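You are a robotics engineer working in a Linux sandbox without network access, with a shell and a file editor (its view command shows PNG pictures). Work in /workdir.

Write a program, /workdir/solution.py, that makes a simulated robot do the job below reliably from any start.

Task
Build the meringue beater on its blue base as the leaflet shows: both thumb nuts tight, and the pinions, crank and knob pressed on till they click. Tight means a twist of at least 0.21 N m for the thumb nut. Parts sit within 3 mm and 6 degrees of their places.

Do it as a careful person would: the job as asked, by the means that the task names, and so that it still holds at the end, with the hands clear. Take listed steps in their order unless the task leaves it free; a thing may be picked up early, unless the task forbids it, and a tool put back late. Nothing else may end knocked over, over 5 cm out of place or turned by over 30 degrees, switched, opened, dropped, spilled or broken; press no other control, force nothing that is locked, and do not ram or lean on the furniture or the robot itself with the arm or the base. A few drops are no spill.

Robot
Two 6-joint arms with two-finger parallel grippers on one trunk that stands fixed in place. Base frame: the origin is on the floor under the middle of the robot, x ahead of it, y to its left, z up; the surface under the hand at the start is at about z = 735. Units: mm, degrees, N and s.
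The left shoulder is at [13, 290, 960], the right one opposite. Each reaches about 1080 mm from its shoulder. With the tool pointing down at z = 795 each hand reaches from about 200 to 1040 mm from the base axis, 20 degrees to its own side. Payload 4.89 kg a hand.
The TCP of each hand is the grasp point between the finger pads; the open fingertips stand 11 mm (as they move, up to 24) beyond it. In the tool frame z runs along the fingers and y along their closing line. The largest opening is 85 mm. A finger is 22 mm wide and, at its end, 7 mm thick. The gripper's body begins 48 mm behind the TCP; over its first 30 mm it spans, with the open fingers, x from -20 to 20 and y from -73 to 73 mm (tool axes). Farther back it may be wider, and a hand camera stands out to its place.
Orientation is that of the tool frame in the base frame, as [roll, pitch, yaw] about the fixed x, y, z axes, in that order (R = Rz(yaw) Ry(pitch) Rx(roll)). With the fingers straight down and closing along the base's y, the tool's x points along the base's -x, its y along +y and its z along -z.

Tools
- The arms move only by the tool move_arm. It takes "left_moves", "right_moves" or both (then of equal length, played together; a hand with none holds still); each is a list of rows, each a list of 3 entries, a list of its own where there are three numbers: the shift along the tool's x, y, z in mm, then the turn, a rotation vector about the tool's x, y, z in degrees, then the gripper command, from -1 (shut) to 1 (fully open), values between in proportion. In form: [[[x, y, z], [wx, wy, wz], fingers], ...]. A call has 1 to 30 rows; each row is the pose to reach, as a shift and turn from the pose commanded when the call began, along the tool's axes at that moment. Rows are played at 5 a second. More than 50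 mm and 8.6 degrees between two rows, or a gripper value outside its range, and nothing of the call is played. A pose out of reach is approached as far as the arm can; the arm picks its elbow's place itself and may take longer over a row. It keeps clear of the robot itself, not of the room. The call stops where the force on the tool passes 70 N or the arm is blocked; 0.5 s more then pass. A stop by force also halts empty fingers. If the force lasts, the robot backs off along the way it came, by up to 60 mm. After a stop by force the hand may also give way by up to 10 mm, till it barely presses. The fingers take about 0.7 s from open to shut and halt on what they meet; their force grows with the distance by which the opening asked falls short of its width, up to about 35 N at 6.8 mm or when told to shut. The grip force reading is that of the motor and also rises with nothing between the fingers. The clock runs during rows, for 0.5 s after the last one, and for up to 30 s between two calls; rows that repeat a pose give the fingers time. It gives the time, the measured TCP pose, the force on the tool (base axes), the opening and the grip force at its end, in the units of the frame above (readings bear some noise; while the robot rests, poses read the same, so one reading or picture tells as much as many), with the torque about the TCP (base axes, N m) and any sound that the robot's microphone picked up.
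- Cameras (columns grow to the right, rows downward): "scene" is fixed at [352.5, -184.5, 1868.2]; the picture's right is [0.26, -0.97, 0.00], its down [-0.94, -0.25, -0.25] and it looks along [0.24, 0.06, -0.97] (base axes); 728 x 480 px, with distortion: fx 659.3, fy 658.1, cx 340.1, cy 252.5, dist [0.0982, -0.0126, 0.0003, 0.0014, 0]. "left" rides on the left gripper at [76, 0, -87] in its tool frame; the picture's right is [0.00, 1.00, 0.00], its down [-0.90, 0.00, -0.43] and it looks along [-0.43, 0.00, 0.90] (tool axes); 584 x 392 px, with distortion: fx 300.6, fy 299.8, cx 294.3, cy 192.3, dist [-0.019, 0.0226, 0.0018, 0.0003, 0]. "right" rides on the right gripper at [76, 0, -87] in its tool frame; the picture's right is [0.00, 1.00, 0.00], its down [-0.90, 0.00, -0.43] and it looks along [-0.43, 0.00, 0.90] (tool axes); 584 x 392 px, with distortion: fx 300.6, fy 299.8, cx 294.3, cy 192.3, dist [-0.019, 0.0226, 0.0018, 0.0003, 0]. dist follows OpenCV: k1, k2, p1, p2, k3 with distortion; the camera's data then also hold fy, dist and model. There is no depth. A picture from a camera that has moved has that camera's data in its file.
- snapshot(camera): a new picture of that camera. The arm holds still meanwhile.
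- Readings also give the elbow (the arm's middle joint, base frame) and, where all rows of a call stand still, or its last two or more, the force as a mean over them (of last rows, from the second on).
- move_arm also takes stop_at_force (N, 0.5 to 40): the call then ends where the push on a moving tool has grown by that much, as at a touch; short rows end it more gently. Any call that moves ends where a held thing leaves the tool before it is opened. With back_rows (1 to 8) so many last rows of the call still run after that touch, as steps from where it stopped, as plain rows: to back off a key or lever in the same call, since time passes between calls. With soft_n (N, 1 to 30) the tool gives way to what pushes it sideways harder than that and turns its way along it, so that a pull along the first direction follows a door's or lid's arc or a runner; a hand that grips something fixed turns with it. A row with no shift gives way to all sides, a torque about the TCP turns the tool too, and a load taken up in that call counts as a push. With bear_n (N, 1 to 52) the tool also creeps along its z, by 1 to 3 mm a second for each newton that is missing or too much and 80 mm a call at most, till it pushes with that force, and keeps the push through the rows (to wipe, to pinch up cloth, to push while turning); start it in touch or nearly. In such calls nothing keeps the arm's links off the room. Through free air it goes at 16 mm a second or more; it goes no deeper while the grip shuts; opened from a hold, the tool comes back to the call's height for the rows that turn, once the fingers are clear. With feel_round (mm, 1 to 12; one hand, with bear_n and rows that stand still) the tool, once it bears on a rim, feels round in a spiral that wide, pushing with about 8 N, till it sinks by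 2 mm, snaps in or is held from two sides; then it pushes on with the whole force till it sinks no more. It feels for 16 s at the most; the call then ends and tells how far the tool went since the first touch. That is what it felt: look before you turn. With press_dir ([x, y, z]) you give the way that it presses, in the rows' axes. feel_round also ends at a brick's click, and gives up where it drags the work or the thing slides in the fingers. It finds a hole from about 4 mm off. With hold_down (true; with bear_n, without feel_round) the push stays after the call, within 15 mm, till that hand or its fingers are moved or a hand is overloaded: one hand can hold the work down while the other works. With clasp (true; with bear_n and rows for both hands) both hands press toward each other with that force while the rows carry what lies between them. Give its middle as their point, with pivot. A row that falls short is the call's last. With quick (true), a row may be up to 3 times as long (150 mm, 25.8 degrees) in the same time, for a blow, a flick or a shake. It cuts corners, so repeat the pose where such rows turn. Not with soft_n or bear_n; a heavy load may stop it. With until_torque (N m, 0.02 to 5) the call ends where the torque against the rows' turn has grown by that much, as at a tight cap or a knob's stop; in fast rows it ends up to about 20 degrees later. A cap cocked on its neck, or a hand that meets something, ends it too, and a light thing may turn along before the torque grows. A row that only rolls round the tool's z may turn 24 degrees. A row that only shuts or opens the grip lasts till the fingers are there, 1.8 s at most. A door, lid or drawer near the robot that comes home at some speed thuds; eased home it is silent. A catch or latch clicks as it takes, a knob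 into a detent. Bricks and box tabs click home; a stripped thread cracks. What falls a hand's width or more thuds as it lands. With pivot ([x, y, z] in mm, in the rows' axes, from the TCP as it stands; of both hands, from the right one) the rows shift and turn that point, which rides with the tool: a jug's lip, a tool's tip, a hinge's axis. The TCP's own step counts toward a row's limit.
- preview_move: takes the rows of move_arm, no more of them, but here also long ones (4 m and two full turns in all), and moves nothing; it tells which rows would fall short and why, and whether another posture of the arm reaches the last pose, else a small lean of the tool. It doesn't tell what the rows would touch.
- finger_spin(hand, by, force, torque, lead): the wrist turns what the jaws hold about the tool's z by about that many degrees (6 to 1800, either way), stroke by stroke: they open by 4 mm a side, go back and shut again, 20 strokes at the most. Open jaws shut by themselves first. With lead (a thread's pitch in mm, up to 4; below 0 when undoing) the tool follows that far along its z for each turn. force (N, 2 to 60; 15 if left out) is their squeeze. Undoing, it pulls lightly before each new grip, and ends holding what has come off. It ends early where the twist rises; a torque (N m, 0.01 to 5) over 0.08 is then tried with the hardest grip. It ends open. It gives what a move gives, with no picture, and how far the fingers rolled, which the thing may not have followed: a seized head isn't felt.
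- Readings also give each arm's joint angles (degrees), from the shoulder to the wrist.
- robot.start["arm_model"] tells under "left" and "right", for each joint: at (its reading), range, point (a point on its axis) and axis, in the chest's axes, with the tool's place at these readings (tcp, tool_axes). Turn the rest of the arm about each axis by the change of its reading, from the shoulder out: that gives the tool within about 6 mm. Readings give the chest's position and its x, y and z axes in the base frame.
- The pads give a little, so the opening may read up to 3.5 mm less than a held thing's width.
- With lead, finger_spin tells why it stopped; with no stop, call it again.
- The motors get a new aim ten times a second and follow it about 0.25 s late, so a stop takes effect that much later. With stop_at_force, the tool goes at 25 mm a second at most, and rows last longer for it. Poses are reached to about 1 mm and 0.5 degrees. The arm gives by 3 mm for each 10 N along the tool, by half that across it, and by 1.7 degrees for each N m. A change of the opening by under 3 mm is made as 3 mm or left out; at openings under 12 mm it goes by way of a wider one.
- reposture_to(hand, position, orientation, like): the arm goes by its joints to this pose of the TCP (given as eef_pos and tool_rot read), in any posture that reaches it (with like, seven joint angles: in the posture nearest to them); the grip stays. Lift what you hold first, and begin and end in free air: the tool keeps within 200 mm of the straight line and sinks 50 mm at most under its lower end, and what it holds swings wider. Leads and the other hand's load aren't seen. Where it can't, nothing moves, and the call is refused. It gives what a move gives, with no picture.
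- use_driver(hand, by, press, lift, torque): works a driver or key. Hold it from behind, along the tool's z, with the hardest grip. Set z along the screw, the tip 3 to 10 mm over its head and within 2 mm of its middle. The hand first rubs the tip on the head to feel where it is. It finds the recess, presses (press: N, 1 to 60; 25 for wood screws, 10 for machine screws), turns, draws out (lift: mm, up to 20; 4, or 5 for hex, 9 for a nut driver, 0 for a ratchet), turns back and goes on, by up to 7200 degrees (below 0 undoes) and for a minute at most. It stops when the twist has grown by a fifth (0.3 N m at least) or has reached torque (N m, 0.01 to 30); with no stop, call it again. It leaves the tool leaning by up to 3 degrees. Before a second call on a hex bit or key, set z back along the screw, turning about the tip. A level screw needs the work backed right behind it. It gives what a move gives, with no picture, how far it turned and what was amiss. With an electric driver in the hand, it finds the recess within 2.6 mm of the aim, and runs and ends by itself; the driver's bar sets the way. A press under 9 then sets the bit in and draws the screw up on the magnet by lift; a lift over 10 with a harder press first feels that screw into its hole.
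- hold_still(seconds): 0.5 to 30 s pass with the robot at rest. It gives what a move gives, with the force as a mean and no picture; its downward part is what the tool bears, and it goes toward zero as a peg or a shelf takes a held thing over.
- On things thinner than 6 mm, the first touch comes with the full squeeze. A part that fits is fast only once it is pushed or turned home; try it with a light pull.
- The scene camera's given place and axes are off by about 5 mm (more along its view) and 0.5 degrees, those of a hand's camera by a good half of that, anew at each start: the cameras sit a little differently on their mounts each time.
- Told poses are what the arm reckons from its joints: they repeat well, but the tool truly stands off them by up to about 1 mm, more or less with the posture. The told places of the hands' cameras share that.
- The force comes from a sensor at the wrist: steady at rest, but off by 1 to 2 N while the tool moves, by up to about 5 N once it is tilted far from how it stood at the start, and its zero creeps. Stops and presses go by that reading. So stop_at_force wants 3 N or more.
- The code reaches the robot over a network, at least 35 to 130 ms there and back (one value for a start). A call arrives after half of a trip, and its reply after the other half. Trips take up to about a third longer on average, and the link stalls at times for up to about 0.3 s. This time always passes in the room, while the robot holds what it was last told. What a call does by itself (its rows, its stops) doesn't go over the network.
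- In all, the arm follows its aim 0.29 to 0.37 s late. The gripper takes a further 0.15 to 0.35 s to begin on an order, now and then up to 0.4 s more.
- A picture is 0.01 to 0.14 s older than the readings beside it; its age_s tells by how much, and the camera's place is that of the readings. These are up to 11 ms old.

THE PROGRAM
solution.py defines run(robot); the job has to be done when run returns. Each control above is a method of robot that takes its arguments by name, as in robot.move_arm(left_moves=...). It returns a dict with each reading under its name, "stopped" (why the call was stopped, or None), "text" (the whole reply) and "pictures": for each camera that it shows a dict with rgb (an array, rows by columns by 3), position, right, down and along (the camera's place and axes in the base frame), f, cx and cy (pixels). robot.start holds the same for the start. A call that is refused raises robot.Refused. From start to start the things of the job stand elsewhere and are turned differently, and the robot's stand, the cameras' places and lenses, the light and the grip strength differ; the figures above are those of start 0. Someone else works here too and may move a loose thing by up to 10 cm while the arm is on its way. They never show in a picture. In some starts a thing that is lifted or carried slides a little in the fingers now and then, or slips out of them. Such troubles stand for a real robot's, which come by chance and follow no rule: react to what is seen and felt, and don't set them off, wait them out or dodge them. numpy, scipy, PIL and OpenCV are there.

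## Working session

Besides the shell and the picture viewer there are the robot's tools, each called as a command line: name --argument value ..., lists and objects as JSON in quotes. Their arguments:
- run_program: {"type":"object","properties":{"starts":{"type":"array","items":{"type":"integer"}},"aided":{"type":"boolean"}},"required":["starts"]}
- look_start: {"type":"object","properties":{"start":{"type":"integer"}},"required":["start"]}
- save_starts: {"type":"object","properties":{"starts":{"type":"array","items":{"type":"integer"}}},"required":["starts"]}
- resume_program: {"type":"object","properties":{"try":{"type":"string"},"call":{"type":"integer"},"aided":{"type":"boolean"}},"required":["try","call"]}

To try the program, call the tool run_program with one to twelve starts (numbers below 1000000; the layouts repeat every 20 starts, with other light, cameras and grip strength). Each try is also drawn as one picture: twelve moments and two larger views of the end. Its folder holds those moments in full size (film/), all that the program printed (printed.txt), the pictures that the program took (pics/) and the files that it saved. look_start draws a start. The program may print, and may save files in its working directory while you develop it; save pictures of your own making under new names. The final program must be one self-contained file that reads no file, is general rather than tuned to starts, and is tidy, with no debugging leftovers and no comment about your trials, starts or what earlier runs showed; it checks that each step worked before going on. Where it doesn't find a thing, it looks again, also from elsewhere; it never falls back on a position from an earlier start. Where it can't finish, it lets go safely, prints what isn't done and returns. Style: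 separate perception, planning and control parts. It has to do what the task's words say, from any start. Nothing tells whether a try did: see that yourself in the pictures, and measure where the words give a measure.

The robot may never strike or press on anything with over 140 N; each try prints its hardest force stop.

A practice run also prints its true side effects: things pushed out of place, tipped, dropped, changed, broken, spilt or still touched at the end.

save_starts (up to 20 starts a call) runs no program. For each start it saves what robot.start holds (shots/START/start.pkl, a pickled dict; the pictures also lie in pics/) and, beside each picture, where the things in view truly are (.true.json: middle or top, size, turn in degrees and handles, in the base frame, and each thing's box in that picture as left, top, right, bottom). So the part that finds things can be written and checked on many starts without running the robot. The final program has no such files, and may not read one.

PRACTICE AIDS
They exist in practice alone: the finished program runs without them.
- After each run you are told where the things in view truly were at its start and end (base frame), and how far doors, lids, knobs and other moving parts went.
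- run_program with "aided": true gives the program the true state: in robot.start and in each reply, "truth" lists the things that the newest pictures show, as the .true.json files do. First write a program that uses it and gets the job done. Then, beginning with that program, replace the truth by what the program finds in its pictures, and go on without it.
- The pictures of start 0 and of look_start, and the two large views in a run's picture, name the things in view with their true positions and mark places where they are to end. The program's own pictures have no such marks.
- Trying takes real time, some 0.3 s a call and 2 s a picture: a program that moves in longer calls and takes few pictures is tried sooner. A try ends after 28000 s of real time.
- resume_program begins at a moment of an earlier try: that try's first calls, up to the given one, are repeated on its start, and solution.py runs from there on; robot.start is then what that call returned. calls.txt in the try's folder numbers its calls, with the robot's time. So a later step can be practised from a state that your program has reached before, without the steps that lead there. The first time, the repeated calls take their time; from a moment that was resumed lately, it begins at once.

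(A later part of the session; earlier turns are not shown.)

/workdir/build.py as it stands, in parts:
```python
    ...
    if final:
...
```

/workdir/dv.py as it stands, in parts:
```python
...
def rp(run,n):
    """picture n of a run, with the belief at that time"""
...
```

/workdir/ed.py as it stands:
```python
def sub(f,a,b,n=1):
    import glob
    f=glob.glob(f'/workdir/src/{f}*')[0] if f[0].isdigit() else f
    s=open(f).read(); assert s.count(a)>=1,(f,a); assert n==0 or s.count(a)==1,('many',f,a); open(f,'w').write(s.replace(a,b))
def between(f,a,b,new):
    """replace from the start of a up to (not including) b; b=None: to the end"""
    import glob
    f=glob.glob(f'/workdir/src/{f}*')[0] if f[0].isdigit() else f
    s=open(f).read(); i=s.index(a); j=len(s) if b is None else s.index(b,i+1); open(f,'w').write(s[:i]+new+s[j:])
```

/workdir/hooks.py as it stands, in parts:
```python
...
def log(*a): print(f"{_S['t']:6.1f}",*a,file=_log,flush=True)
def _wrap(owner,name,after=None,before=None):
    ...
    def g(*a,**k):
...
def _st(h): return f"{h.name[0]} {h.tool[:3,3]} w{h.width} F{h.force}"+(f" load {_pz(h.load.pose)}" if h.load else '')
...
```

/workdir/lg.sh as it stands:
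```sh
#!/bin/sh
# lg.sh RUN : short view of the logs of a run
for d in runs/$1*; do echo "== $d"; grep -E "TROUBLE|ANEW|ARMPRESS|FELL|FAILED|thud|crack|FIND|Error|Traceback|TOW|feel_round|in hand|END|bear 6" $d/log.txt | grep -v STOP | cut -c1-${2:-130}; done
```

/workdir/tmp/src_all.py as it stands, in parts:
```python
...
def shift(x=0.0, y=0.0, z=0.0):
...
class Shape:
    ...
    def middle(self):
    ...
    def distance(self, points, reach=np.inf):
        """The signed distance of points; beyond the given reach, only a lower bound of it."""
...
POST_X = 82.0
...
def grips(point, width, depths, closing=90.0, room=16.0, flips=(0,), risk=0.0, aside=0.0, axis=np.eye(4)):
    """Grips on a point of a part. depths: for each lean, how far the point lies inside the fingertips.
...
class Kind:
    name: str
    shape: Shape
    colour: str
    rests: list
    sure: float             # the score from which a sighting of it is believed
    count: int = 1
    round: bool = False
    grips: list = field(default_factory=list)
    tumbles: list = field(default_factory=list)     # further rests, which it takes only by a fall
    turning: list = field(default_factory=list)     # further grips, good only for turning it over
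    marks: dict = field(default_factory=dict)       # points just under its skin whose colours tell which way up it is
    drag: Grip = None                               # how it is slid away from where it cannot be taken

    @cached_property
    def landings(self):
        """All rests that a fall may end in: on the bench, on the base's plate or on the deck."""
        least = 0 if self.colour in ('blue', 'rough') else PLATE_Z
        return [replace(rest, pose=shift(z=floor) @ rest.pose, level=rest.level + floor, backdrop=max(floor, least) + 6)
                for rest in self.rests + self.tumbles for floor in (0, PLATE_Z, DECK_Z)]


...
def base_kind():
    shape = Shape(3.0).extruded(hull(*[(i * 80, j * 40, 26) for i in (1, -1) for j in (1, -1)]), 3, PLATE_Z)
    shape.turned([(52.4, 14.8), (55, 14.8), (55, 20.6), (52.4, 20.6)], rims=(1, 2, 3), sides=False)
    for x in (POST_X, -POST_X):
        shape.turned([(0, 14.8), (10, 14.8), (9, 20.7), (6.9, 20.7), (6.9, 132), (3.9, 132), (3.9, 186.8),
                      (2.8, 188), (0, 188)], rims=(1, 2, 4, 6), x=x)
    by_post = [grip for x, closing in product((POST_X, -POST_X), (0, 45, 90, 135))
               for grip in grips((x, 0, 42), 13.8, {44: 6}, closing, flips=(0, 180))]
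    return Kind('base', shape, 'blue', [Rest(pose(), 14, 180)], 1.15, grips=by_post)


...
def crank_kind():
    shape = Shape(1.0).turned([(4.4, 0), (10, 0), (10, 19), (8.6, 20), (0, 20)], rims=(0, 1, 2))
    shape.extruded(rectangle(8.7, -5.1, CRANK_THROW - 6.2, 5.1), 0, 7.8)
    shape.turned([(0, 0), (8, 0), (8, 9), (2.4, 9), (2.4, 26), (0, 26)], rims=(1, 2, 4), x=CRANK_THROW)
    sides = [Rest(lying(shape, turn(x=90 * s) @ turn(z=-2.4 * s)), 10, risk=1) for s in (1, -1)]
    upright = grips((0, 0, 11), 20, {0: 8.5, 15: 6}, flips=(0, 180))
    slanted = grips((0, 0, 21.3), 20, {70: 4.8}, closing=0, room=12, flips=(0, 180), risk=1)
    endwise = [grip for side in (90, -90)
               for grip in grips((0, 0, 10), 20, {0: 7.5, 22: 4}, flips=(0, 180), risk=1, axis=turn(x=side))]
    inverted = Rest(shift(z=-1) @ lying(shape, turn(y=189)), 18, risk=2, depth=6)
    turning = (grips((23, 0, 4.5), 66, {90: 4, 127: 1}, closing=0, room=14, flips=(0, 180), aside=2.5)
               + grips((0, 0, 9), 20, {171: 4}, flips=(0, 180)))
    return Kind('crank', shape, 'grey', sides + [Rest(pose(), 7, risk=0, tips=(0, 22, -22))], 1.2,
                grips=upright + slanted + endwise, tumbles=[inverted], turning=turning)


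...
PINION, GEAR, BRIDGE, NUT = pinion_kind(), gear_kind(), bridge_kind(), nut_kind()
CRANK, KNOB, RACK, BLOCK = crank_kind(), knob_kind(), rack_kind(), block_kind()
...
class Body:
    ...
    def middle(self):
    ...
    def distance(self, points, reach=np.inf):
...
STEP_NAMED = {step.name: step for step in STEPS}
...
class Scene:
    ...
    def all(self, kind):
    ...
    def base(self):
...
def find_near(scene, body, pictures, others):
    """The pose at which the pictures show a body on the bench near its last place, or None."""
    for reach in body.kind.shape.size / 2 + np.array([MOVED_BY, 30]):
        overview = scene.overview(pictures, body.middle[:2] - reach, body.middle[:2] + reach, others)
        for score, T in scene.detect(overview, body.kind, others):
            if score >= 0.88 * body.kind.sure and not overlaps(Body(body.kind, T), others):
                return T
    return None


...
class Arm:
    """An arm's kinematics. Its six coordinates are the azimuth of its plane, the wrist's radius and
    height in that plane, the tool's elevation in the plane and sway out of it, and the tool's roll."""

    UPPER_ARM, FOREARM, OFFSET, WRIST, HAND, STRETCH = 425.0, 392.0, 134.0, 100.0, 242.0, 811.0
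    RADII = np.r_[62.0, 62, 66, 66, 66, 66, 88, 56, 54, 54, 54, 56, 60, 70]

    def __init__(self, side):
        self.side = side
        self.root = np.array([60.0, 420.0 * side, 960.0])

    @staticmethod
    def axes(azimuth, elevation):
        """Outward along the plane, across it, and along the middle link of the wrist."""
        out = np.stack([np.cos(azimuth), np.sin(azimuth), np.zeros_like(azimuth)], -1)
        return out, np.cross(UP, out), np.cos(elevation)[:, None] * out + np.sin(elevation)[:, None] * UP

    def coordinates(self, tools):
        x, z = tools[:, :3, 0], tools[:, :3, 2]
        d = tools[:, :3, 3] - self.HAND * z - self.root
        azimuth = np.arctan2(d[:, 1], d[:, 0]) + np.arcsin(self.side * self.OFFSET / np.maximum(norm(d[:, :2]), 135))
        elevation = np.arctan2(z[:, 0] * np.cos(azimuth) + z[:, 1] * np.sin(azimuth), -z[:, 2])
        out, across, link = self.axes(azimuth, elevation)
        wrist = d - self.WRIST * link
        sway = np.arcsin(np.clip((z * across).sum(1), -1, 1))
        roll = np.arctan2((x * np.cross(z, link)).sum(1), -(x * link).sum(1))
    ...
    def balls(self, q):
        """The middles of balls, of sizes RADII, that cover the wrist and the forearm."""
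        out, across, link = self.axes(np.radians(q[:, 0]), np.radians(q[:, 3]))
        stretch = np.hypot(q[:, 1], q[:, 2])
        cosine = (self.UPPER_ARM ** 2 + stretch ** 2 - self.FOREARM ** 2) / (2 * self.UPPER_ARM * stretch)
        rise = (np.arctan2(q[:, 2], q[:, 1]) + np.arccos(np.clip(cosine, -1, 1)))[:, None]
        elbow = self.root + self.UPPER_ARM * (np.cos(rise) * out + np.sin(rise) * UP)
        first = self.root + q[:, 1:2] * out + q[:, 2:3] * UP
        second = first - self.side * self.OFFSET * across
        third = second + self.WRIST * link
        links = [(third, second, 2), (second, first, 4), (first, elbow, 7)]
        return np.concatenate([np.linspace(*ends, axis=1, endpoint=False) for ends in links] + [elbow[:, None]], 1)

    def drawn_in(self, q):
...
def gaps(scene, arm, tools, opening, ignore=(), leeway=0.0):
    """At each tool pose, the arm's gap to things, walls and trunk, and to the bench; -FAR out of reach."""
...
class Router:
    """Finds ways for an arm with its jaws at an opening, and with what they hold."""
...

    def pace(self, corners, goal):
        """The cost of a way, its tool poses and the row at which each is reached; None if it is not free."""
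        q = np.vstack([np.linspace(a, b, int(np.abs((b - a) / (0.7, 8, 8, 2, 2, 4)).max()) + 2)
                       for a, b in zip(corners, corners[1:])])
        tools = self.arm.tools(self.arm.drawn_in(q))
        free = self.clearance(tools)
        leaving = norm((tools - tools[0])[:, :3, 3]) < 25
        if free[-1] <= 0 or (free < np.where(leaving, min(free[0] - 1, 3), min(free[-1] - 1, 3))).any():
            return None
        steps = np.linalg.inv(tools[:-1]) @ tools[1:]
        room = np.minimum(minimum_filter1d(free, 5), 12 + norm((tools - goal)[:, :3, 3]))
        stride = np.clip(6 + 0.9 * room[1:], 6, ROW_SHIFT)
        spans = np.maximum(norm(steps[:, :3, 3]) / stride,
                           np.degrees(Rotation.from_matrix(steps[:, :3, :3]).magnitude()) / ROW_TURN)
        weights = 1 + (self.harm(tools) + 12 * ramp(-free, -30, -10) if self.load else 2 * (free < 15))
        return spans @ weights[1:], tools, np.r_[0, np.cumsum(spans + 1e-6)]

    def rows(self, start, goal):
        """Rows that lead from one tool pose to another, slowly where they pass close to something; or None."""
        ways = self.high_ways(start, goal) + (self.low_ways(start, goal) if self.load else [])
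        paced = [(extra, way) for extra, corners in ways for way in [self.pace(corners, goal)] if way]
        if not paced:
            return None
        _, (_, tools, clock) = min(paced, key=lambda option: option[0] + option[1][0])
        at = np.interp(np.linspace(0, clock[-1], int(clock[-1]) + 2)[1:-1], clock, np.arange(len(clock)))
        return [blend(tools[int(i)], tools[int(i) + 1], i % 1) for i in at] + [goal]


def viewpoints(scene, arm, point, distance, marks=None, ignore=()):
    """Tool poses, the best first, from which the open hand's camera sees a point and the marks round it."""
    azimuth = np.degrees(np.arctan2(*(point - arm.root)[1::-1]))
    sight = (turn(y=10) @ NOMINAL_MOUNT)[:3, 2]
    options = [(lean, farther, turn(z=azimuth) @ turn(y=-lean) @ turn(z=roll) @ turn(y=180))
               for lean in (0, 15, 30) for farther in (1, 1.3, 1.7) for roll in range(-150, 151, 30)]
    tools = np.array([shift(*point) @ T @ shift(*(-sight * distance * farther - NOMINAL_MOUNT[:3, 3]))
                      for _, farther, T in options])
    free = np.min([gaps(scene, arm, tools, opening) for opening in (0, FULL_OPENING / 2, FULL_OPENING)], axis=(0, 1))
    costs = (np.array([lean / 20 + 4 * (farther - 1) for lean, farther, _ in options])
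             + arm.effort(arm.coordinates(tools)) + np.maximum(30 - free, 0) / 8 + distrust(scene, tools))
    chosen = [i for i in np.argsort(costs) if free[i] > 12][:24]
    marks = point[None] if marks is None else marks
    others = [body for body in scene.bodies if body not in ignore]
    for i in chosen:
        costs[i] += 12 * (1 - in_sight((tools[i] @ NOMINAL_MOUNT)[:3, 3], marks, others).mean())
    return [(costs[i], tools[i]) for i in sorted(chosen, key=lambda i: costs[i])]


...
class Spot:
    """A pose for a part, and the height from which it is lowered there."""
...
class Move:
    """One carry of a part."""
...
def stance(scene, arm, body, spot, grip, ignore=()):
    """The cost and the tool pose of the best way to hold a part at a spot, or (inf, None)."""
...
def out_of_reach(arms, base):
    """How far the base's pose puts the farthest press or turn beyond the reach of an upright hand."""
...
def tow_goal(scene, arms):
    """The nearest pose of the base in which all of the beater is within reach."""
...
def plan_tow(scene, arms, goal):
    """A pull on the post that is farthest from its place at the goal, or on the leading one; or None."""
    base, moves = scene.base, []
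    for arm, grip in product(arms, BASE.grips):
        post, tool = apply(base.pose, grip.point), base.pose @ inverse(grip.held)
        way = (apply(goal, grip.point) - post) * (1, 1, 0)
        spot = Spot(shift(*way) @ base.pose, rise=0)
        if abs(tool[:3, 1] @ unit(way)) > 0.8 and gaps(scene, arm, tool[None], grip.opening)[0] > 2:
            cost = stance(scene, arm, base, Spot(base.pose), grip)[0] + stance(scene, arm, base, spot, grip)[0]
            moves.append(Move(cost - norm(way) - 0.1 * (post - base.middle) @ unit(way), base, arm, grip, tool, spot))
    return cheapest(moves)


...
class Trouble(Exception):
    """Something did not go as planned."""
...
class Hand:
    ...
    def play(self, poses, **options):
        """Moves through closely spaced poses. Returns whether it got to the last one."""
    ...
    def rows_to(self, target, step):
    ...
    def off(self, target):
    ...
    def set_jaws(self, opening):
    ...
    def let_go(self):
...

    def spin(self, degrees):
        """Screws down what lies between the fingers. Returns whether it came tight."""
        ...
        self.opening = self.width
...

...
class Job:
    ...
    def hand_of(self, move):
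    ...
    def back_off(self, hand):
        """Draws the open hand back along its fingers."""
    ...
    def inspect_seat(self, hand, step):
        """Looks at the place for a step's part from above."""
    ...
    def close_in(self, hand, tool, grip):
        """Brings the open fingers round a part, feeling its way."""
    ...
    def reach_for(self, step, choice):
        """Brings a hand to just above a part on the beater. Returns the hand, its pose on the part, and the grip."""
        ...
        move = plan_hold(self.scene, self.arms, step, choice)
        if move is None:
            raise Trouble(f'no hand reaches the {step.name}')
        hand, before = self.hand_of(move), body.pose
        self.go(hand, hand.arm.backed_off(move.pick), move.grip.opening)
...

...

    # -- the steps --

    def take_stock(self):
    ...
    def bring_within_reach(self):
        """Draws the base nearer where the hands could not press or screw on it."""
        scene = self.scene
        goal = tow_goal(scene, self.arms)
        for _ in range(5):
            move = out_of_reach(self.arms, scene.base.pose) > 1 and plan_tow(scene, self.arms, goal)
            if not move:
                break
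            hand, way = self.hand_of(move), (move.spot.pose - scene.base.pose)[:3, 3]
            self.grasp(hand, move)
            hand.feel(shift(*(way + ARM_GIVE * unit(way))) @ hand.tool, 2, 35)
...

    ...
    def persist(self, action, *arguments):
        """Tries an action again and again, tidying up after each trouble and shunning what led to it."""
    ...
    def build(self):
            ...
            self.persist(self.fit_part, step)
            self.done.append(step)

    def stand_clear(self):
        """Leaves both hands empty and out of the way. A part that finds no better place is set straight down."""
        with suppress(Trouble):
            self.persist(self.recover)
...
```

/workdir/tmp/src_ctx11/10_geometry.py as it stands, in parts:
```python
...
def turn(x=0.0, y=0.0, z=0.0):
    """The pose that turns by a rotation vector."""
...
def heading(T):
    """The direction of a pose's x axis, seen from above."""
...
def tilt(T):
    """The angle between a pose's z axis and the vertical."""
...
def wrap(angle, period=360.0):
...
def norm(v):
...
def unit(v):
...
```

```bash
cd /workdir && cat > e1.py <<'E'
from ed import *
# router detours
sub('40','''    def pace(self, corners, goal):''','''    @staticmethod
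    def detours(ways):
        """The same ways, but the arm swings before it stretches, or after, instead of doing both at once."""
        return [(extra, [first, a, a + (b - a) * (swing, 1 - swing, 0.5, 0.5, 0.5, 0.5), b, *rest])
                for extra, (first, a, b, *rest) in ways for swing in (0, 1)]

    def pace(self, corners, goal):''')
sub('40','''        paced = [(extra, way) for extra, corners in ways for way in [self.pace(corners, goal)] if way]
        if not paced:
            return None
''','''        for choice in (ways + self.detours(ways[:1]), self.detours(ways[1:])):
            paced = [(extra, way) for extra, corners in choice for way in [self.pace(corners, goal)] if way]
            if paced:
                break
        else:
            return None
''')
# close-look threshold
sub('20','''    drag: Grip = None                               # how it is slid away from where it cannot be taken
''','''    drag: Grip = None                               # how it is slid away from where it cannot be taken
    leniency: float = 0.88                          # the share of `sure` that is enough in a close look
''')
sub('20','''tumbles=[inverted], turning=turning)''','''tumbles=[inverted], turning=turning, leniency=0.72)''')
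sub('37','''score >= 0.88 * body.kind.sure''','''score >= body.kind.leniency * body.kind.sure''')
# tow
sub('20','''product((POST_X, -POST_X), (0, 45, 90, 135))
               for grip in grips((x, 0, 42), 13.8, {44: 6}, closing, flips=(0, 180))]''','''product((POST_X, -POST_X), range(0, 180, 15))
               for grip in grips((x, 0, 42), 13.8, {44: 6}, closing, flips=(0, 180))]''')
sub('45','''        if abs(tool[:3, 1] @ unit(way)) > 0.8 and gaps(scene, arm, tool[None], grip.opening)[0] > 2:
            cost = stance(scene, arm, base, Spot(base.pose), grip)[0] + stance(scene, arm, base, spot, grip)[0]
            moves.append(Move(cost - norm(way) - 0.1 * (post - base.middle) @ unit(way), base, arm, grip, tool, spot))
''','''        if norm(way) > 3.5 and gaps(scene, arm, tool[None], grip.opening)[0] > 2:
            cost = sum(stance(scene, arm, base, end, grip, scene.beater)[0] for end in (Spot(base.pose), spot))
            merit = norm(way) + 0.1 * (post - base.middle) @ unit(way) + 8 * abs(tool[:3, 1] @ unit(way))
            moves.append(Move(cost - merit, base, arm, grip, tool, spot))
''')
between('60','''        goal = tow_goal(scene, self.arms)
        for _ in range(5):''','''            hand, way = self.hand_of(move), (move.spot''','''        goal = tow_goal(scene, self.arms)
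        for _ in range(5):
            move = out_of_reach(self.arms, scene.base.pose) > 1 and (
                plan_tow(scene, self.arms, goal) or plan_tow(scene, self.arms, tow_goal(scene, self.arms)))
            if not move:
                break
''')
sub('60','''        if move is None:
            raise Trouble(f'no hand reaches the {step.name}')''','''        if move is None:
            self.bring_within_reach()
            raise Trouble(f'no hand reaches the {step.name}')''')
sub('60','''    # -- the steps --
''','''    def square_crank(self):
        """Turns the crank back along the bridge, as the leaflet has it, if it has swung off."""
        scene, step = self.scene, STEP_NAMED['crank']
        self.inspect_seat(None, STEP_NAMED['knob'])
        angle = wrap(heading(scene.built[step.name].pose) - heading(scene.base.pose))
        if abs(angle) > 2.5:
            hand, tool, grip = self.reach_for(step, [grip for grip in CRANK.grips if tilt(grip.held) > 179])
            self.close_in(hand, tool, grip)
            hand.twist(angle)
            self.back_off(hand)
            self.inspect_seat(hand, STEP_NAMED['knob'])

    # -- the steps --
''')
sub('60','''            self.done.append(step)
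''','''            self.done.append(step)
            if step.kind is CRANK:
                with suppress(Trouble):
                    self.persist(self.square_crank)
''')
sub('50','''    def spin(self, degrees):''','''    def twist(self, degrees):
        """Turns what stands between the open fingers, as far as it goes lightly."""
        self.set_jaws(0)
        target = self.tool @ turn(z=degrees)
        self.play(self.rows_to(target, 8) + [target], until_torque=0.15)
        self.let_go()

    def spin(self, degrees):''')
E
python3 e1.py && python3 q1.py | grep -E "^(True|False)"; cat > q2.py <<'E'
from dv import *
arms=[Arm(1),Arm(-1)]
for n in (10,15,30,90):
    v=rp('028_start211',n); sc=v.scene
    if n==10: goal=tow_goal(sc,arms)
    t=time.time(); m=plan_tow(sc,arms,goal); print(n,list(sc.built),out_of_reach(arms,sc.base.pose),m and (m.cost,m.arm.side,m.grip.point,(m.spot.pose-sc.base.pose)[:3,3],m.pick[:3,1]),time.time()-t)
    m=plan_tow(sc,arms,tow_goal(sc,arms)); print('   fresh',m and (m.cost,m.arm.side,m.grip.point,(m.spot.pose-sc.base.pose)[:3,3],m.pick[:3,1]))
E
python3 q2.py; grep -n "def tilt" -A4 src/10_geometry.py; grep -n "def heading" -A5 src/10_geometry.py; grep -n "def wrap" -A3 src/10_geometry.py
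```

```text
True
True
True
10 [] 23.00689296706753 (np.float64(-33.15944171593134), 1, (82.0, 0, 42), array([-24.25, -14.  ,   0.  ]), array([ 0.84,  0.54, -0.  ])) 1.096928596496582
   fresh (np.float64(-33.15944171593134), 1, (82.0, 0, 42), array([-24.25, -14.  ,   0.  ]), array([ 0.84,  0.54, -0.  ]))
15 [] 17.646468997318607 (np.float64(-21.71720127750151), 1, (-82.0, 0, 42), array([-24.39,  -0.58,   0.  ]), array([ 0.6,  0.8, -0. ])) 0.4610753059387207
   fresh (np.float64(-28.285391840437043), 1, (82.0, 0, 42), array([-23.18,  -6.21,   0.  ]), array([ 0.92,  0.4 , -0.  ]))
30 [] 17.72911961625789 (np.float64(-22.51479170502762), 1, (-82.0, 0, 42), array([-25.1 ,  -0.04,   0.  ]), array([0.59, 0.81, 0.  ])) 0.4419388771057129
   fresh (np.float64(-28.112657687981308), 1, (82.0, 0, 42), array([-23.18,  -6.21,   0.  ]), array([0.91, 0.41, 0.  ]))
90 ['jar', 'seal', 'deck', 'left whisk', 'right whisk', 'left pinion', 'right pinion'] 18.10802876314449 (np.float64(-25.089563118278512), 1, (-82.0, 0, 42), array([-25.54,   0.6 ,   0.  ]), array([ 0.99,  0.15, -0.  ])) 0.361269474029541
   fresh (np.float64(-26.4004360285731), -1, (82.0, 0, 42), array([-23.18,  -6.21,   0.  ]), array([-0.99,  0.11,  0.  ]))
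42:def tilt(T):
43-    """The angle between a pose's z axis and the vertical."""
44-    return np.degrees(np.arccos(np.clip(T[2, 2], -1, 1)))
45-
46-
37:def heading(T):
38-    """The direction of a pose's x axis, seen from above."""
39-    return np.degrees(np.arctan2(T[1, 0], T[0, 0]))
40-
41-
42-def tilt(T):
47:def wrap(angle, period=360.0):
48-    return (angle + period / 2) % period - period / 2
49-
50-
```

```bash
cd /workdir
cat > skew.py <<'E'
_hos=Job.hover_over_seat
Job.hover_over_seat=lambda j,h,s: _hos(j,h,s)@turn(z=9 if s.kind is CRANK else 0)
E
cat >> hooks.py <<'E'
_wrap(Hand,'twist',lambda r,c,h,d: log('TWIST',round(d,1),_st(h)))
E
sed -i 's/TROUBLE|ANEW/TROUBLE|TWIST|ANEW/' lg.sh; python3 build.py hooks.py skew.py && python3 -c "import solution"
```

```text
2649 lines
```

run_program --starts '[211,213]' --aided true

```text
start 211: the program ran to its end; ended at 1693 s after 556 calls; force stops 0; side effects: none; picture: runs/029_start211/film.png
truly, at the start (base frame, mm): beater base middle [878.0, -100.0, 829.0], turned -87.0 degrees; beater jar middle [635.0, -132.0, 791.0], turned -174.0 degrees; jar seal middle [942.0, 100.0, 741.0], turned -171.0 degrees; gear deck middle [942.0, -329.0, 752.0], turned -97.0 degrees; beater whisk middle [787.0, 216.0, 753.0], turned 112.0 degrees; beater whisk middle [798.0, 286.0, 805.0], turned -138.0 degrees; red drive gear middle [637.0, -1.0, 763.0], turned -57.0 degrees; gear bridge middle [831.0, -340.0, 754.0], turned -90.0 degrees; brass pinion middle [639.0, 148.0, 743.0], turned 159.0 degrees; brass pinion middle [992.0, -145.0, 743.0], turned -116.0 degrees; thumb nut middle [763.0, 92.0, 743.0], turned -98.0 degrees; thumb nut middle [690.0, 87.0, 743.0], turned 24.0 degrees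; beater crank middle [724.0, -364.0, 744.0], turned -45.0 degrees; wooden crank knob middle [843.0, 61.0, 746.0], turned -91.0 degrees; gear block middle [737.0, -275.0, 744.0], turned -90.0 degrees; bridge rest middle [825.0, -340.0, 743.0], turned -90.0 degrees
truly, at the end (base frame, mm): beater base middle [848.0, -106.0, 829.0], turned -88.0 degrees; beater jar middle [848.0, -106.0, 806.0], turned -156.0 degrees; gear deck middle [848.0, -106.0, 884.0], turned -88.0 degrees; beater whisk middle [837.0, -127.0, 829.0], turned -72.0 degrees; beater whisk middle [835.0, -86.0, 829.0], turned -145.0 degrees; red drive gear middle [868.0, -106.0, 897.0], turned -98.0 degrees; gear bridge middle [860.0, -106.0, 904.0], turned -88.0 degrees; brass pinion middle [835.0, -86.0, 891.0], turned -143.0 degrees; brass pinion middle [837.0, -127.0, 891.0], turned -93.0 degrees; thumb nut middle [851.0, -188.0, 915.0], turned -78.0 degrees; thumb nut middle [844.0, -24.0, 915.0], turned -6.0 degrees; beater crank middle [869.0, -130.0, 924.0], turned -87.0 degrees; wooden crank knob middle [870.0, -155.0, 937.0], turned 140.0 degrees
Trouble: the beater is not where it was.
The beater is built.
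sim 1693s cpu 370s pics 138

start 213: the program ran to its end; ended at 698 s after 279 calls; force stops 0; side effects: none; picture: runs/029_start213/film.png
truly, at the start (base frame, mm): beater base middle [844.0, -87.0, 829.0], turned 174.0 degrees; beater jar middle [716.0, 113.0, 791.0], turned 116.0 degrees; jar seal middle [895.0, 135.0, 741.0], turned -87.0 degrees; gear deck middle [890.0, -285.0, 752.0], turned -90.0 degrees; beater whisk middle [612.0, 213.0, 805.0], turned 105.0 degrees; beater whisk middle [881.0, 87.0, 752.0], turned -25.0 degrees; red drive gear middle [746.0, -486.0, 763.0], turned 152.0 degrees; gear bridge middle [770.0, -297.0, 754.0], turned -82.0 degrees; brass pinion middle [909.0, 43.0, 743.0], turned 84.0 degrees; brass pinion middle [639.0, -89.0, 743.0], turned -144.0 degrees; thumb nut middle [663.0, -29.0, 743.0], turned -23.0 degrees; thumb nut middle [652.0, -301.0, 743.0], turned 151.0 degrees; beater crank middle [533.0, -125.0, 744.0], turned -104.0 degrees; wooden crank knob middle [714.0, 340.0, 746.0], turned -16.0 degrees; gear block middle [687.0, -225.0, 744.0], turned -90.0 degrees; bridge rest middle [765.0, -298.0, 743.0], turned -82.0 degrees
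truly, at the end (base frame, mm): beater base middle [800.0, -92.0, 829.0], turned 180.0 degrees; beater jar middle [801.0, -92.0, 806.0], turned 130.0 degrees; jar seal middle [801.0, -93.0, 861.0], turned -160.0 degrees; gear deck middle [801.0, -92.0, 884.0], turned 180.0 degrees; beater whisk middle [822.0, -80.0, 829.0], turned 117.0 degrees; beater whisk middle [780.0, -80.0, 829.0], turned 60.0 degrees; red drive gear middle [746.0, -486.0, 763.0], turned 152.0 degrees; gear bridge middle [770.0, -297.0, 754.0], turned -82.0 degrees; brass pinion middle [780.0, -80.0, 891.0], turned 87.0 degrees; brass pinion middle [822.0, -80.0, 891.0], turned -173.0 degrees; thumb nut middle [663.0, -29.0, 743.0], turned -23.0 degrees; thumb nut middle [652.0, -301.0, 743.0], turned 151.0 degrees; beater crank middle [533.0, -125.0, 744.0], turned -104.0 degrees; wooden crank knob middle [714.0, 340.0, 746.0], turned -16.0 degrees
Trouble: no camera gets a view of the gear.
Trouble: no camera gets a view of the gear.
Trouble: no camera gets a view of the gear.
Trouble: no camera gets a view of the gear.
Trouble: no camera gets a view of the gear.
Trouble: no camera gets a view of the gear.
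Trouble: no camera gets a view of the gear.
Trouble: no camera gets a view of the gear.
Trouble: no camera gets a view of the gear.
Trouble: no camera gets a view of the gear.
Trouble: no camera gets a view of the gear.
Trouble: no camera gets a view of the gear.
Trouble: no camera gets a view of the gear.
Trouble: no camera gets a view of the gear.
Gave up: no camera gets a view of the gear.
Not done: drive gear, bridge, left thumb nut, right thumb nut, crank, knob.
sim 698s cpu 175s pics 65
```

```bash
cd /workdir; sh lg.sh 029 150 | grep -v "no camera" | head -40; grep -n "TWIST" -B8 -A8 runs/029_start211/log.txt | cut -c1-170; grep -n "TROUBLE" -B6 -A8 runs/029_start211/log.txt | cut -c1-170
```

```text
== runs/029_start211
  66.7 TOW 23.3 (array([-29. ,  -7.8,   0. ]), (82.0, 0, 42))
  76.3    p9 FIND BEATER True [878.6 -99.8  -0.7] h-87.3 t0.0
  96.4    FELL SHORT 5.5 l [ 846.9 -176.4  789.7] w14.0 F[ 7.6  5.2 -0.1] load [ 849.9 -105.2   -0.5] h-87.0 t0.4
 112.1    p12 FIND BEATER True [ 863.4 -105.    -0.7] h-96.7 t0.0
 112.1 TOW 18.9 (array([-27.3,  -2.1,   0. ]), (-82.0, 0, 42))
 122.8    p14 FIND BEATER True [ 863.  -105.1   -0. ] h-96.6 t0.0
 141.5    FELL SHORT 3.4 l [833.8 -16.7 791.1] w14.0 F[ 6.6  3.5 -0.5] load [ 835.9 -105.8    0.3] h-95.8 t0.1
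 156.3    p17 FIND BEATER True [ 847.6 -106.1   -0.5] h-87.9 t0.0
 202.3    p22 in hand [-0.1  0.4  0.4] [-0. -0. -0.] sup 0.34
 459.8    p47 TRACK FAILED [ 847.6 -106.2    0. ] h-87.8 t0.0
 459.8    p47 TRACK FAILED [ 847.9 -102.9    0. ] h-31.7 t0.0
 459.8    p47 TRACK FAILED [748.6 -93.5   0. ] h-159.3 t0.0
 459.8    p47 TRACK FAILED [ 794.2 -115.6   -0. ] h-74.2 t0.0
 459.8    p47 FIND BEATER False [ 847.6 -106.2   -0. ] h-87.8 t0.0
 459.8 TROUBLE the beater is not where it was
 507.0    p52 FIND BEATER True [ 847.4 -106.6    0.2] h-87.8 t0.0
1545.8 TWIST 9.8 r [ 868.  -106.   936.4] w36.0 F[-1.   1.2 -1.4]
1692.8 END
== runs/029_start213
  70.8 TOW 38.7 (array([-44.4, -11.9,   0. ]), (82.0, 0, 42))
 100.5    p9 FIND BEATER True [844.  -85.9  -0.2] h174.2 t0.0
 119.7    FELL SHORT 3.8 r [ 716.6 -103.8  790.2] w14.1 F[12.1  1.7 -0.5] load [ 799.6 -100.2    0.8] h173.7 t0.2
 137.3    p12 FIND BEATER True [799.8 -91.1  -0.7] h179.9 t0.0
 287.2    p26 in hand [ 0.5 -0.1 -2.1] [-0. -0. -0.] sup 0.79
 342.0    p32 in hand [-1.3  0.   0. ] [-0. -0.  0.] sup 0.66
 698.5 END
229-1509.3    bear 20 {'rows': 8} r [ 868.9 -105.5  953.9] w0.0 F[-1.6  0.7 19. ] 
230-1511.6    HEARD snap
231-1511.6    bear 30 {'rows': 8} r [ 868.7 -105.5  952.8] w0.0 F[-3.2  2.5 30. ] 
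232-1514.9   p122 seated crank True [ 1.1 -0.8  0.3] tilt 1.3 yaw 9.3 sup 0.65 col 0.81 | true z 924 tilt 1
233-1523.9    p124 seat True [-0.4 -0.6 -0.4] base [ 847.8 -106.9   -0.5] h-87.8 t0.1 host [  0.8  20.  175.9] h9.8 t0.2
234-1535.5    p125 seat True [-0.5  1.1 -0.7] base [ 847.7 -105.9   -1.2] h-87.8 t0.0 host [ -0.4  -0.  166. ] h-0.0 t0.1
235-1542.9    shut 20.0
236-1544.2   let go r [ 868.  -105.3  936.4] w20.0 F[-1.6  3.3 -0.9]
237:1545.8 TWIST 9.8 r [ 868.  -106.   936.4] w36.0 F[-1.   1.2 -1.4]
238-1557.6    p127 seat True [-7.8 -1.7  1. ] base [ 847.6 -106.4   -0.2] h-87.8 t0.1 host [  1.1  19.8 175.8] h0.4 t0.2
239-1557.6 CARRY knob L lean 40 cost 12 from [842.9  61. ] to seat
240-1603.0    p129 seat True [-0.   0.8  0.4] base [ 847.6 -106.3    0.3] h-87.6 t0.2 host [  0.4  19.4 176. ] h0.6 t0.3
241-1613.9    p131 detect knob 1.03/0.46@841,61t81 1.02/0.46@841,61t81 0.60/0.16@834,65t0
242-1622.7    p132 refit [-0.1  0.1  0. ] [0.  0.  0.5] [840.9  43.1   8.9] h90.3 t81.5
243-1629.5    shut 24.4
244-1629.5   took knob lean 40 l [840.1  79.8 762.3] w24.4 F[ 0.2 -2.3  0.5] load [841.   43.3   8.9] h90.8 t81.4
245-1642.3    p133 seat True [-0.   0.3 -0.2] base [ 848.  -106.3    0. ] h-87.8 t0.0 host [ -0.   20.2 176.3] h-0.3 t0.2
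86- 459.8    p47 TRACK FAILED [ 847.6 -106.2    0. ] h-87.8 t0.0
87- 459.8    p47 TRACK FAILED [ 847.9 -102.9    0. ] h-31.7 t0.0
88- 459.8    p47 TRACK FAILED [748.6 -93.5   0. ] h-159.3 t0.0
89- 459.8    p47 TRACK FAILED [ 794.2 -115.6   -0. ] h-74.2 t0.0
90- 459.8    p47 FIND BEATER False [ 847.6 -106.2   -0. ] h-87.8 t0.0
91- 459.8    p47 seat False [-0.   0.   0.3] base [ 847.6 -106.2   -0. ] h-87.8 t0.0 host [ -0.1   0.6 131.9] h-0.1 t0.4
92: 459.8 TROUBLE the beater is not where it was
93- 459.8 recover
94- 475.3    touch short 3.0 l [ 501.6 -136.5  772. ] w8.1 F[ 0.3 -1.3 -0.4] load [ 649.7 -140.9   14.2] h179.9 t87.0
95- 475.3   let go l [ 501.6 -136.5  772. ] w8.1 F[ 0.3 -1.3 -0.4] load [ 649.7 -140.9   14.2] h179.9 t87.0
96- 489.6    p50 detect whisk 1.22/0.65@579,-135t87 1.21/0.65@579,-135t87 1.20/0.65@580,-135t87
97- 507.0    p52 FIND BEATER True [ 847.4 -106.6    0.2] h-87.8 t0.0
98- 507.0 CARRY whisk L lean 42 cost 12 from [ 579.5 -134.7] to seat
99- 535.6    p54 seat True [ 0.3  0.5 -0.7] base [ 847.6 -106.1   -0.5] h-87.8 t0.1 host [  0.    0.6 131.8] h-0.0 t0.3
100- 545.4    p56 detect whisk 1.20/0.65@580,-134t87 1.19/0.65@580,-134t87 1.18/0.65@580,-134t87
```

```bash
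cd /workdir && cat > q4.py <<'E'
from dv import *
v=rp('029_start213',64); sc=v.scene; g=sc.all(GEAR)[0]; print(sc.bench.__dict__,g.middle)
for r in (88,66):
  Arm.RADII[6]=r
  for side in (1,-1):
    arm=Arm(side)
    vp=viewpoints(sc,arm,g.middle,130+.55*GEAR.shape.size)
    home=shift(310,450*side,1080)@turn(y=180)
    print(r,side,len(vp),[(round(c,1),T[:3,3].round(),Router(sc,arm,85).rows(home,T) is not None) for c,T in vp[:4]])
    print([ (gr.lean,stance(sc,arm,g,Spot(g.pose),gr)[0]) for gr in GEAR.grips])
E
python3 q4.py | cut -c1-600; grep -h ARMPRESS -B3 -A3 runs/024_start217/log.txt | cut -c1-220 | head -30
```

```text
{'low': array([ 377., -627.]), 'high': array([1183.,  745.])} [ 747.13 -485.12  762.98]
88 1 0 []
[(0, inf), (15, inf), (15, inf), (30, inf), (30, inf), (85, inf), (85, inf)]
88 -1 0 []
[(0, inf), (15, np.float64(2.146390258207106)), (15, np.float64(2.3142520881664312)), (30, np.float64(2.199043693464676)), (30, np.float64(2.464135166642241)), (85, inf), (85, inf)]
66 1 0 []
[(0, inf), (15, inf), (15, inf), (30, inf), (30, inf), (85, inf), (85, inf)]
66 -1 17 [(np.float64(14.9), array([ 705., -454.,  841.]), True), (np.float64(15.3), array([ 726., -456.,  850.]), True), (np.float64(15.3), array([ 716., -459.,  848.]), True), (np.float64(15.4), array([ 693., -457.,  834.]), True)]
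[(0, inf), (15, np.float64(1.7797235915404395)), (15, np.float64(1.9475854214997643)), (30, np.float64(1.9808317444070411)), (30, np.float64(2.464135166642241)), (85, inf), (85, inf)]
 352.9    p35 seat True [ 0.5  0.6 -0.4] base [755.1 -38.9  -0.6] h-87.9 t0.1 host [  0.2   0.8 131.8] h-0.1 t0.2
 362.8    p37 detect whisk 1.08/0.59@425,-161t87 1.06/0.58@425,-161t88 0.43/0.10@425,-154t90
 374.6    p38 refit [ 0.2 -0.1  0.6] [-0.4 -0.3  0.1] [ 424.  -230.4   14.4] h90.4 t87.4
 379.4    ARMPRESS hardest press of base, trunk or arm so far: 61 N left [421.4 -73.7 770.2]
 379.4    STOP stopped in row 7 (left hand): the arm was blocked (forearm on something outside); the commanded pose is now the measured one 1
 379.4    touch short 9.1 l [421.4 -73.7 770.2] w24.1 F[1.3 0.7 1.9]
 379.4 TROUBLE the fingers met something on their way in
```

```bash
cd /workdir && cat > q5.py <<'E'
from dv import *
v=rp('024_start217',38); T=v.tool.copy(); T[:3,3]=(421.4,-73.7,770.2); arm=Arm(1); q=arm.coordinates(T[None]); B=arm.balls(q)[0]
print(q); print((B-(0,0,735)).round().tolist()); print(v.scene.bench.__dict__)
for b in v.scene.bodies:
    d=b.distance(B)
    if d.min()<130: print(b.kind.name,b.middle.round(),d.round())
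E
python3 q5.py | cut -c1-700; python3 w.py 029_start211 47 46
```

```text
[[ -24.73  333.36 -153.07   50.43  -42.41  116.15]]
[[365.0, 132.0, 149.0], [336.0, 145.0, 110.0], [307.0, 159.0, 72.0], [321.0, 189.0, 72.0], [335.0, 220.0, 72.0], [349.0, 250.0, 72.0], [363.0, 281.0, 72.0], [365.0, 279.0, 128.0], [368.0, 278.0, 184.0], [370.0, 277.0, 240.0], [372.0, 276.0, 296.0], [375.0, 275.0, 352.0], [377.0, 274.0, 408.0], [380.0, 273.0, 464.0]]
{'low': array([ 285., -631.]), 'high': array([1085.,  759.])}
```

View /workdir/tmp/a.png

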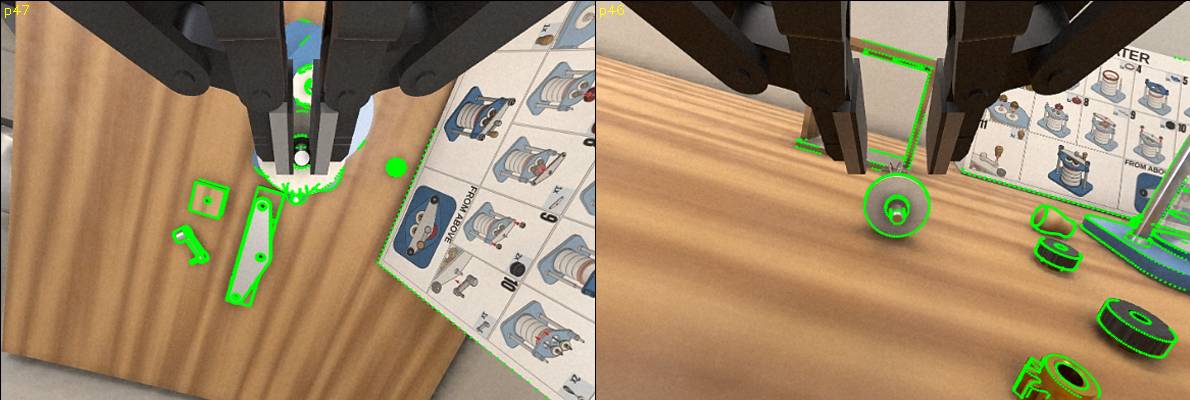

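```bash
cd /workdir && cat > e2.py <<'E'
from ed import *
sub('40','''RADII = np.r_[62.0, 62, 66, 66, 66, 66, 88, 56, 54, 54, 54, 56, 60, 70]''','''RADII = np.r_[62.0, 62, 66, 66, 66, 66, 68, 56, 54, 54, 54, 56, 60, 70, 56]''')
sub('40','''        return np.concatenate([np.linspace(*ends, axis=1, endpoint=False) for ends in links] + [elbow[:, None]], 1)
''','''        ends = np.stack([elbow, first + 0.08 * (first - elbow)], 1)
        return np.concatenate([np.linspace(*link, axis=1, endpoint=False) for link in links] + [ends], 1)
''')
sub('40','''    options = [(lean, farther, turn(z=azimuth) @ turn(y=-lean) @ turn(z=roll) @ turn(y=180))
               for lean in (0, 15, 30) for farther in (1, 1.3, 1.7) for roll in range(-150, 151, 30)]
''','''    options = [(lean + 2 * sway, farther, turn(z=azimuth) @ turn(sway * arm.side, -lean) @ turn(y=180, z=roll))
               for lean, sway, farther, roll in product((0, 15, 30), (0, 20), (1, 1.3, 1.7), range(-150, 151, 30))]
''')
E
python3 e2.py; grep -n "^def turn" -A4 src/10_geometry.py; cat > q4.py <<'E'
from dv import *
v=rp('029_start213',64); sc=v.scene; g=sc.all(GEAR)[0]; print(sc.bench.__dict__,g.middle)
for dy in (0,-50,-50):
    g.pose=shift(y=dy)@g.pose
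    side=-1
    arm=Arm(side)
    vp=viewpoints(sc,arm,g.middle,130+.55*GEAR.shape.size)
    home=shift(310,450*side,1080)@turn(y=180)
    print(g.middle,len(vp),[(round(c,1),T[:3,3].round(),T[:3,2],Router(sc,arm,85).rows(home,T) is not None) for c,T in vp[:3]])
    print([ (gr.lean,float(stance(sc,arm,g,Spot(g.pose),gr)[0])) for gr in GEAR.grips])
E
python3 q4.py | cut -c1-500
```

```text
16:def turn(x=0.0, y=0.0, z=0.0):
17-    """The pose that turns by a rotation vector."""
18-    return pose(rotation=cv2.Rodrigues(np.radians([float(x), float(y), float(z)]))[0])
19-
20-
{'low': array([ 377., -627.]), 'high': array([1183.,  745.])} [ 747.13 -485.12  762.98]
[ 747.13 -485.12  762.98] 24 [(np.float64(13.0), array([ 781., -459.,  847.]), array([-0.07, -0.32, -0.95]), True), (np.float64(13.6), array([ 758., -457.,  852.]), array([ 0.17, -0.34, -0.92]), True), (np.float64(13.7), array([ 793., -437.,  830.]), array([-0.22, -0.58, -0.79]), True)]
[(0, inf), (15, 1.8130569248737727), (15, 1.9809187548330978), (30, 2.0141650777403743), (30, 2.464135166642241), (85, inf), (85, inf)]
[ 747.13 -535.12  762.98] 24 [(np.float64(13.6), array([ 760., -508.,  852.]), array([ 0.15, -0.35, -0.92]), True), (np.float64(13.7), array([ 796., -490.,  830.]), array([-0.26, -0.56, -0.79]), True), (np.float64(14.0), array([ 778., -487.,  838.]), array([-0.05, -0.6 , -0.8 ]), True)]
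[(0, inf), (15, inf), (15, inf), (30, 2.457410817910858), (30, 2.6882031839404212), (85, inf), (85, inf)]
[ 747.13 -585.12  762.98] 24 [(np.float64(13.7), array([ 799., -544.,  830.]), array([-0.3 , -0.54, -0.79]), True), (np.float64(14.0), array([ 781., -539.,  838.]), array([-0.09, -0.59, -0.8 ]), True), (np.float64(14.7), array([ 762., -535.,  841.]), array([ 0.11, -0.64, -0.76]), True)]
[(0, inf), (15, inf), (15, inf), (30, 4.933388666372222), (30, 5.172674610072731), (85, inf), (85, inf)]
```

```bash
cd /workdir && cat > e3.py <<'E'
from ed import *
sub('40','''    options = [(lean + 2 * sway, farther, turn(z=azimuth) @ turn(sway * arm.side, -lean) @ turn(y=180, z=roll))
               for lean, sway, farther, roll in product((0, 15, 30), (0, 20), (1, 1.3, 1.7), range(-150, 151, 30))]
''','''    options = [(lean + 2 * sway, farther, turn(z=azimuth) @ turn(sway * arm.side, -lean) @ turn(z=roll) @ turn(y=180))
               for lean, sway, farther, roll in product((0, 15, 30), (0, 20), (1, 1.3, 1.7), range(-150, 151, 30))]
''')
E
python3 e3.py; sed -i 's/130+.55\*GEAR.shape.size)/130+.55*GEAR.shape.size,ignore=[g])/' q4.py; python3 q4.py | cut -c1-500; python3 q1.py | grep -E "^(True|False)"; cat p1.py; cat all2.sh
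```

```text
{'low': array([ 377., -627.]), 'high': array([1183.,  745.])} [ 747.13 -485.12  762.98]
[ 747.13 -485.12  762.98] 24 [(np.float64(3.0), array([ 772., -469.,  852.]), array([-0.03, -0.34, -0.94]), True), (np.float64(3.0), array([ 774., -444.,  843.]), array([-0.03, -0.34, -0.94]), True), (np.float64(3.0), array([ 777., -457.,  848.]), array([-0.03, -0.34, -0.94]), True)]
[(0, inf), (15, 1.8130569248737727), (15, 1.9809187548330978), (30, 2.0141650777403743), (30, 2.464135166642241), (85, inf), (85, inf)]
[ 747.13 -535.12  762.98] 24 [(np.float64(3.0), array([ 777., -496.,  843.]), array([-0.06, -0.34, -0.94]), True), (np.float64(3.0), array([ 769., -485.,  840.]), array([-0.06, -0.34, -0.94]), True), (np.float64(3.1), array([ 756., -480.,  838.]), array([-0.06, -0.34, -0.94]), True)]
[(0, inf), (15, inf), (15, inf), (30, 2.457410817910858), (30, 2.6882031839404212), (85, inf), (85, inf)]
[ 747.13 -585.12  762.98] 24 [(np.float64(4.2), array([ 739., -526.,  836.]), array([ 0.17, -0.39, -0.91]), True), (np.float64(4.3), array([ 730., -527.,  835.]), array([ 0.4 , -0.43, -0.81]), True), (np.float64(4.4), array([ 719., -522.,  827.]), array([ 0.4 , -0.43, -0.81]), True)]
[(0, inf), (15, inf), (15, inf), (30, 4.933388666372222), (30, 5.172674610072731), (85, inf), (85, inf)]
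True
True
True
from dv import *
import sys
from lay import things
NAMES={'base':'beater base','jar':'beater jar','seal':'jar seal','deck':'gear deck','whisk':'beater whisk','gear':'red drive gear','bridge':'gear bridge','pinion':'brass pinion','nut':'thumb nut','crank':'beater crank','knob':'wooden crank knob'}
def scene_of(s):
    lo,hi,B=pickle.load(open(f'tmp/scene{s}.pkl','rb')); sc=Scene(); sc.bench=Bench(lo,hi)
    V=survey_views(s); tr=[x for v in V for x in v.truth]
    for n,T in B:
        b=Body(KINDS[n],T)
        if n in NAMES:
            t=min([x for x in tr if x['name']==NAMES[n]],key=lambda x:norm(b.middle[:2]-x['centre'][:2]))
            if norm(b.middle[:2]-t['centre'][:2])>30:
                if n=='whisk': b.pose=shift(878,35,739)@turn(z=-42)@WHISK.rests[2].pose
                else: b.pose=shift(*(t['centre'][:2]-b.middle[:2]))@b.pose
        sc.bodies.append(b); b.built_in=n=='base'
    ev=front_evidence(sc.base,V,sc.others(sc.base))
    if ev<0: sc.base.pose=sc.base.pose@turn(z=180)
    t=[x for x in tr if x['name']=='beater base'][0]
    return sc,f"ev {abs(ev):.2f} yawerr {wrap(heading(sc.base.pose)-t['yaw']):.0f}"
if __name__=='__main__':
  arms=[Arm(1),Arm(-1)]
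  for s in map(int,sys.argv[1:]):
    sc,out=scene_of(s); out=''; t0=time.time(); at={a:shift(300,450*a.side,1080)@turn(y=180) for a in arms}
    if out_of_reach(arms,sc.base.pose)>0:
        goal=tow_goal(sc,arms); m=plan_tow(sc,arms,goal); out+=f' tow{(goal-sc.base.pose)[:2,3]} {m and m.grip.point}'; sc.base.pose=goal
    for b in hemmed_in(sc,arms):
        m=move_aside(sc,arms,b); out+=f' EARLY {b.kind.name} '+(f'{m.grip.lean}c{m.cost:.0f}' if m else 'NONE')
        if m: b.pose=m.spot.pose
    for st in STEPS:
        for k in range(4):
            t=time.time(); m=plan_step(sc,arms,st); t=time.time()-t
            if m is None:
                out+=f' [{st.name}: NONE]'; b=[b for b in sc.all(st.kind) if not b.built_in][0]; b.pose=sc.seat(st); b.built_in=True; sc.built[st.name]=b; break
            b=m.body; g=m.grip; c,place=stance(sc,m.arm,b,m.spot,g)
            vp=viewpoints(sc,m.arm,b.middle,130+.55*b.kind.shape.size,ignore=[b])
            r1=vp and ROUTE(sc,m.arm,at[m.arm],vp[0][1],85.2); r2=vp and ROUTE(sc,m.arm,vp[0][1],m.pick@shift(z=-60),g.opening)
            up=shift(z=20)@m.pick; hov=shift(z=m.spot.rise+35)@place; hov=m.arm.tools(m.arm.drawn_in(m.arm.coordinates(hov[None])))[0]
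            r3=ROUTE(sc,m.arm,up,hov,g.width,b,g.held)
            at[m.arm]=place@shift(z=-60)
            flag=''.join(n for n,r in zip('abc',(r1,r2,r3)) if not r)
            if flag or g.lean or m.cost>11.5 or not m.spot.seat: out+=f" {b.kind.name}{'' if m.spot.seat else '>bench'}:{'LR'[m.arm.side<0]}{g.lean}c{m.cost:.0f}"+('!'+flag if flag else '')
            b.pose=place@g.held if m.spot.settled is None else m.spot.settled
            if m.spot.seat:
                sc.build_in(st,b); g=st.press or st.screw
                if g and not plan_hold(sc,arms,st,[g]): out+=f' NOFINISH {st.name}'
                break
    print(s,f'{time.time()-t0:.0f}s',out,flush=True)
python3 $1 0 1 2 3 4 5 6 7 8 9 > tmp/o1.txt 2>&1 &
python3 $1 10 11 12 13 14 15 16 17 18 19 > tmp/o2.txt 2>&1; wait; cat tmp/o1.txt tmp/o2.txt
```

```bash
cd /workdir; python3 build.py hooks.py && python3 -c "import solution"
```

```text
2646 lines
```

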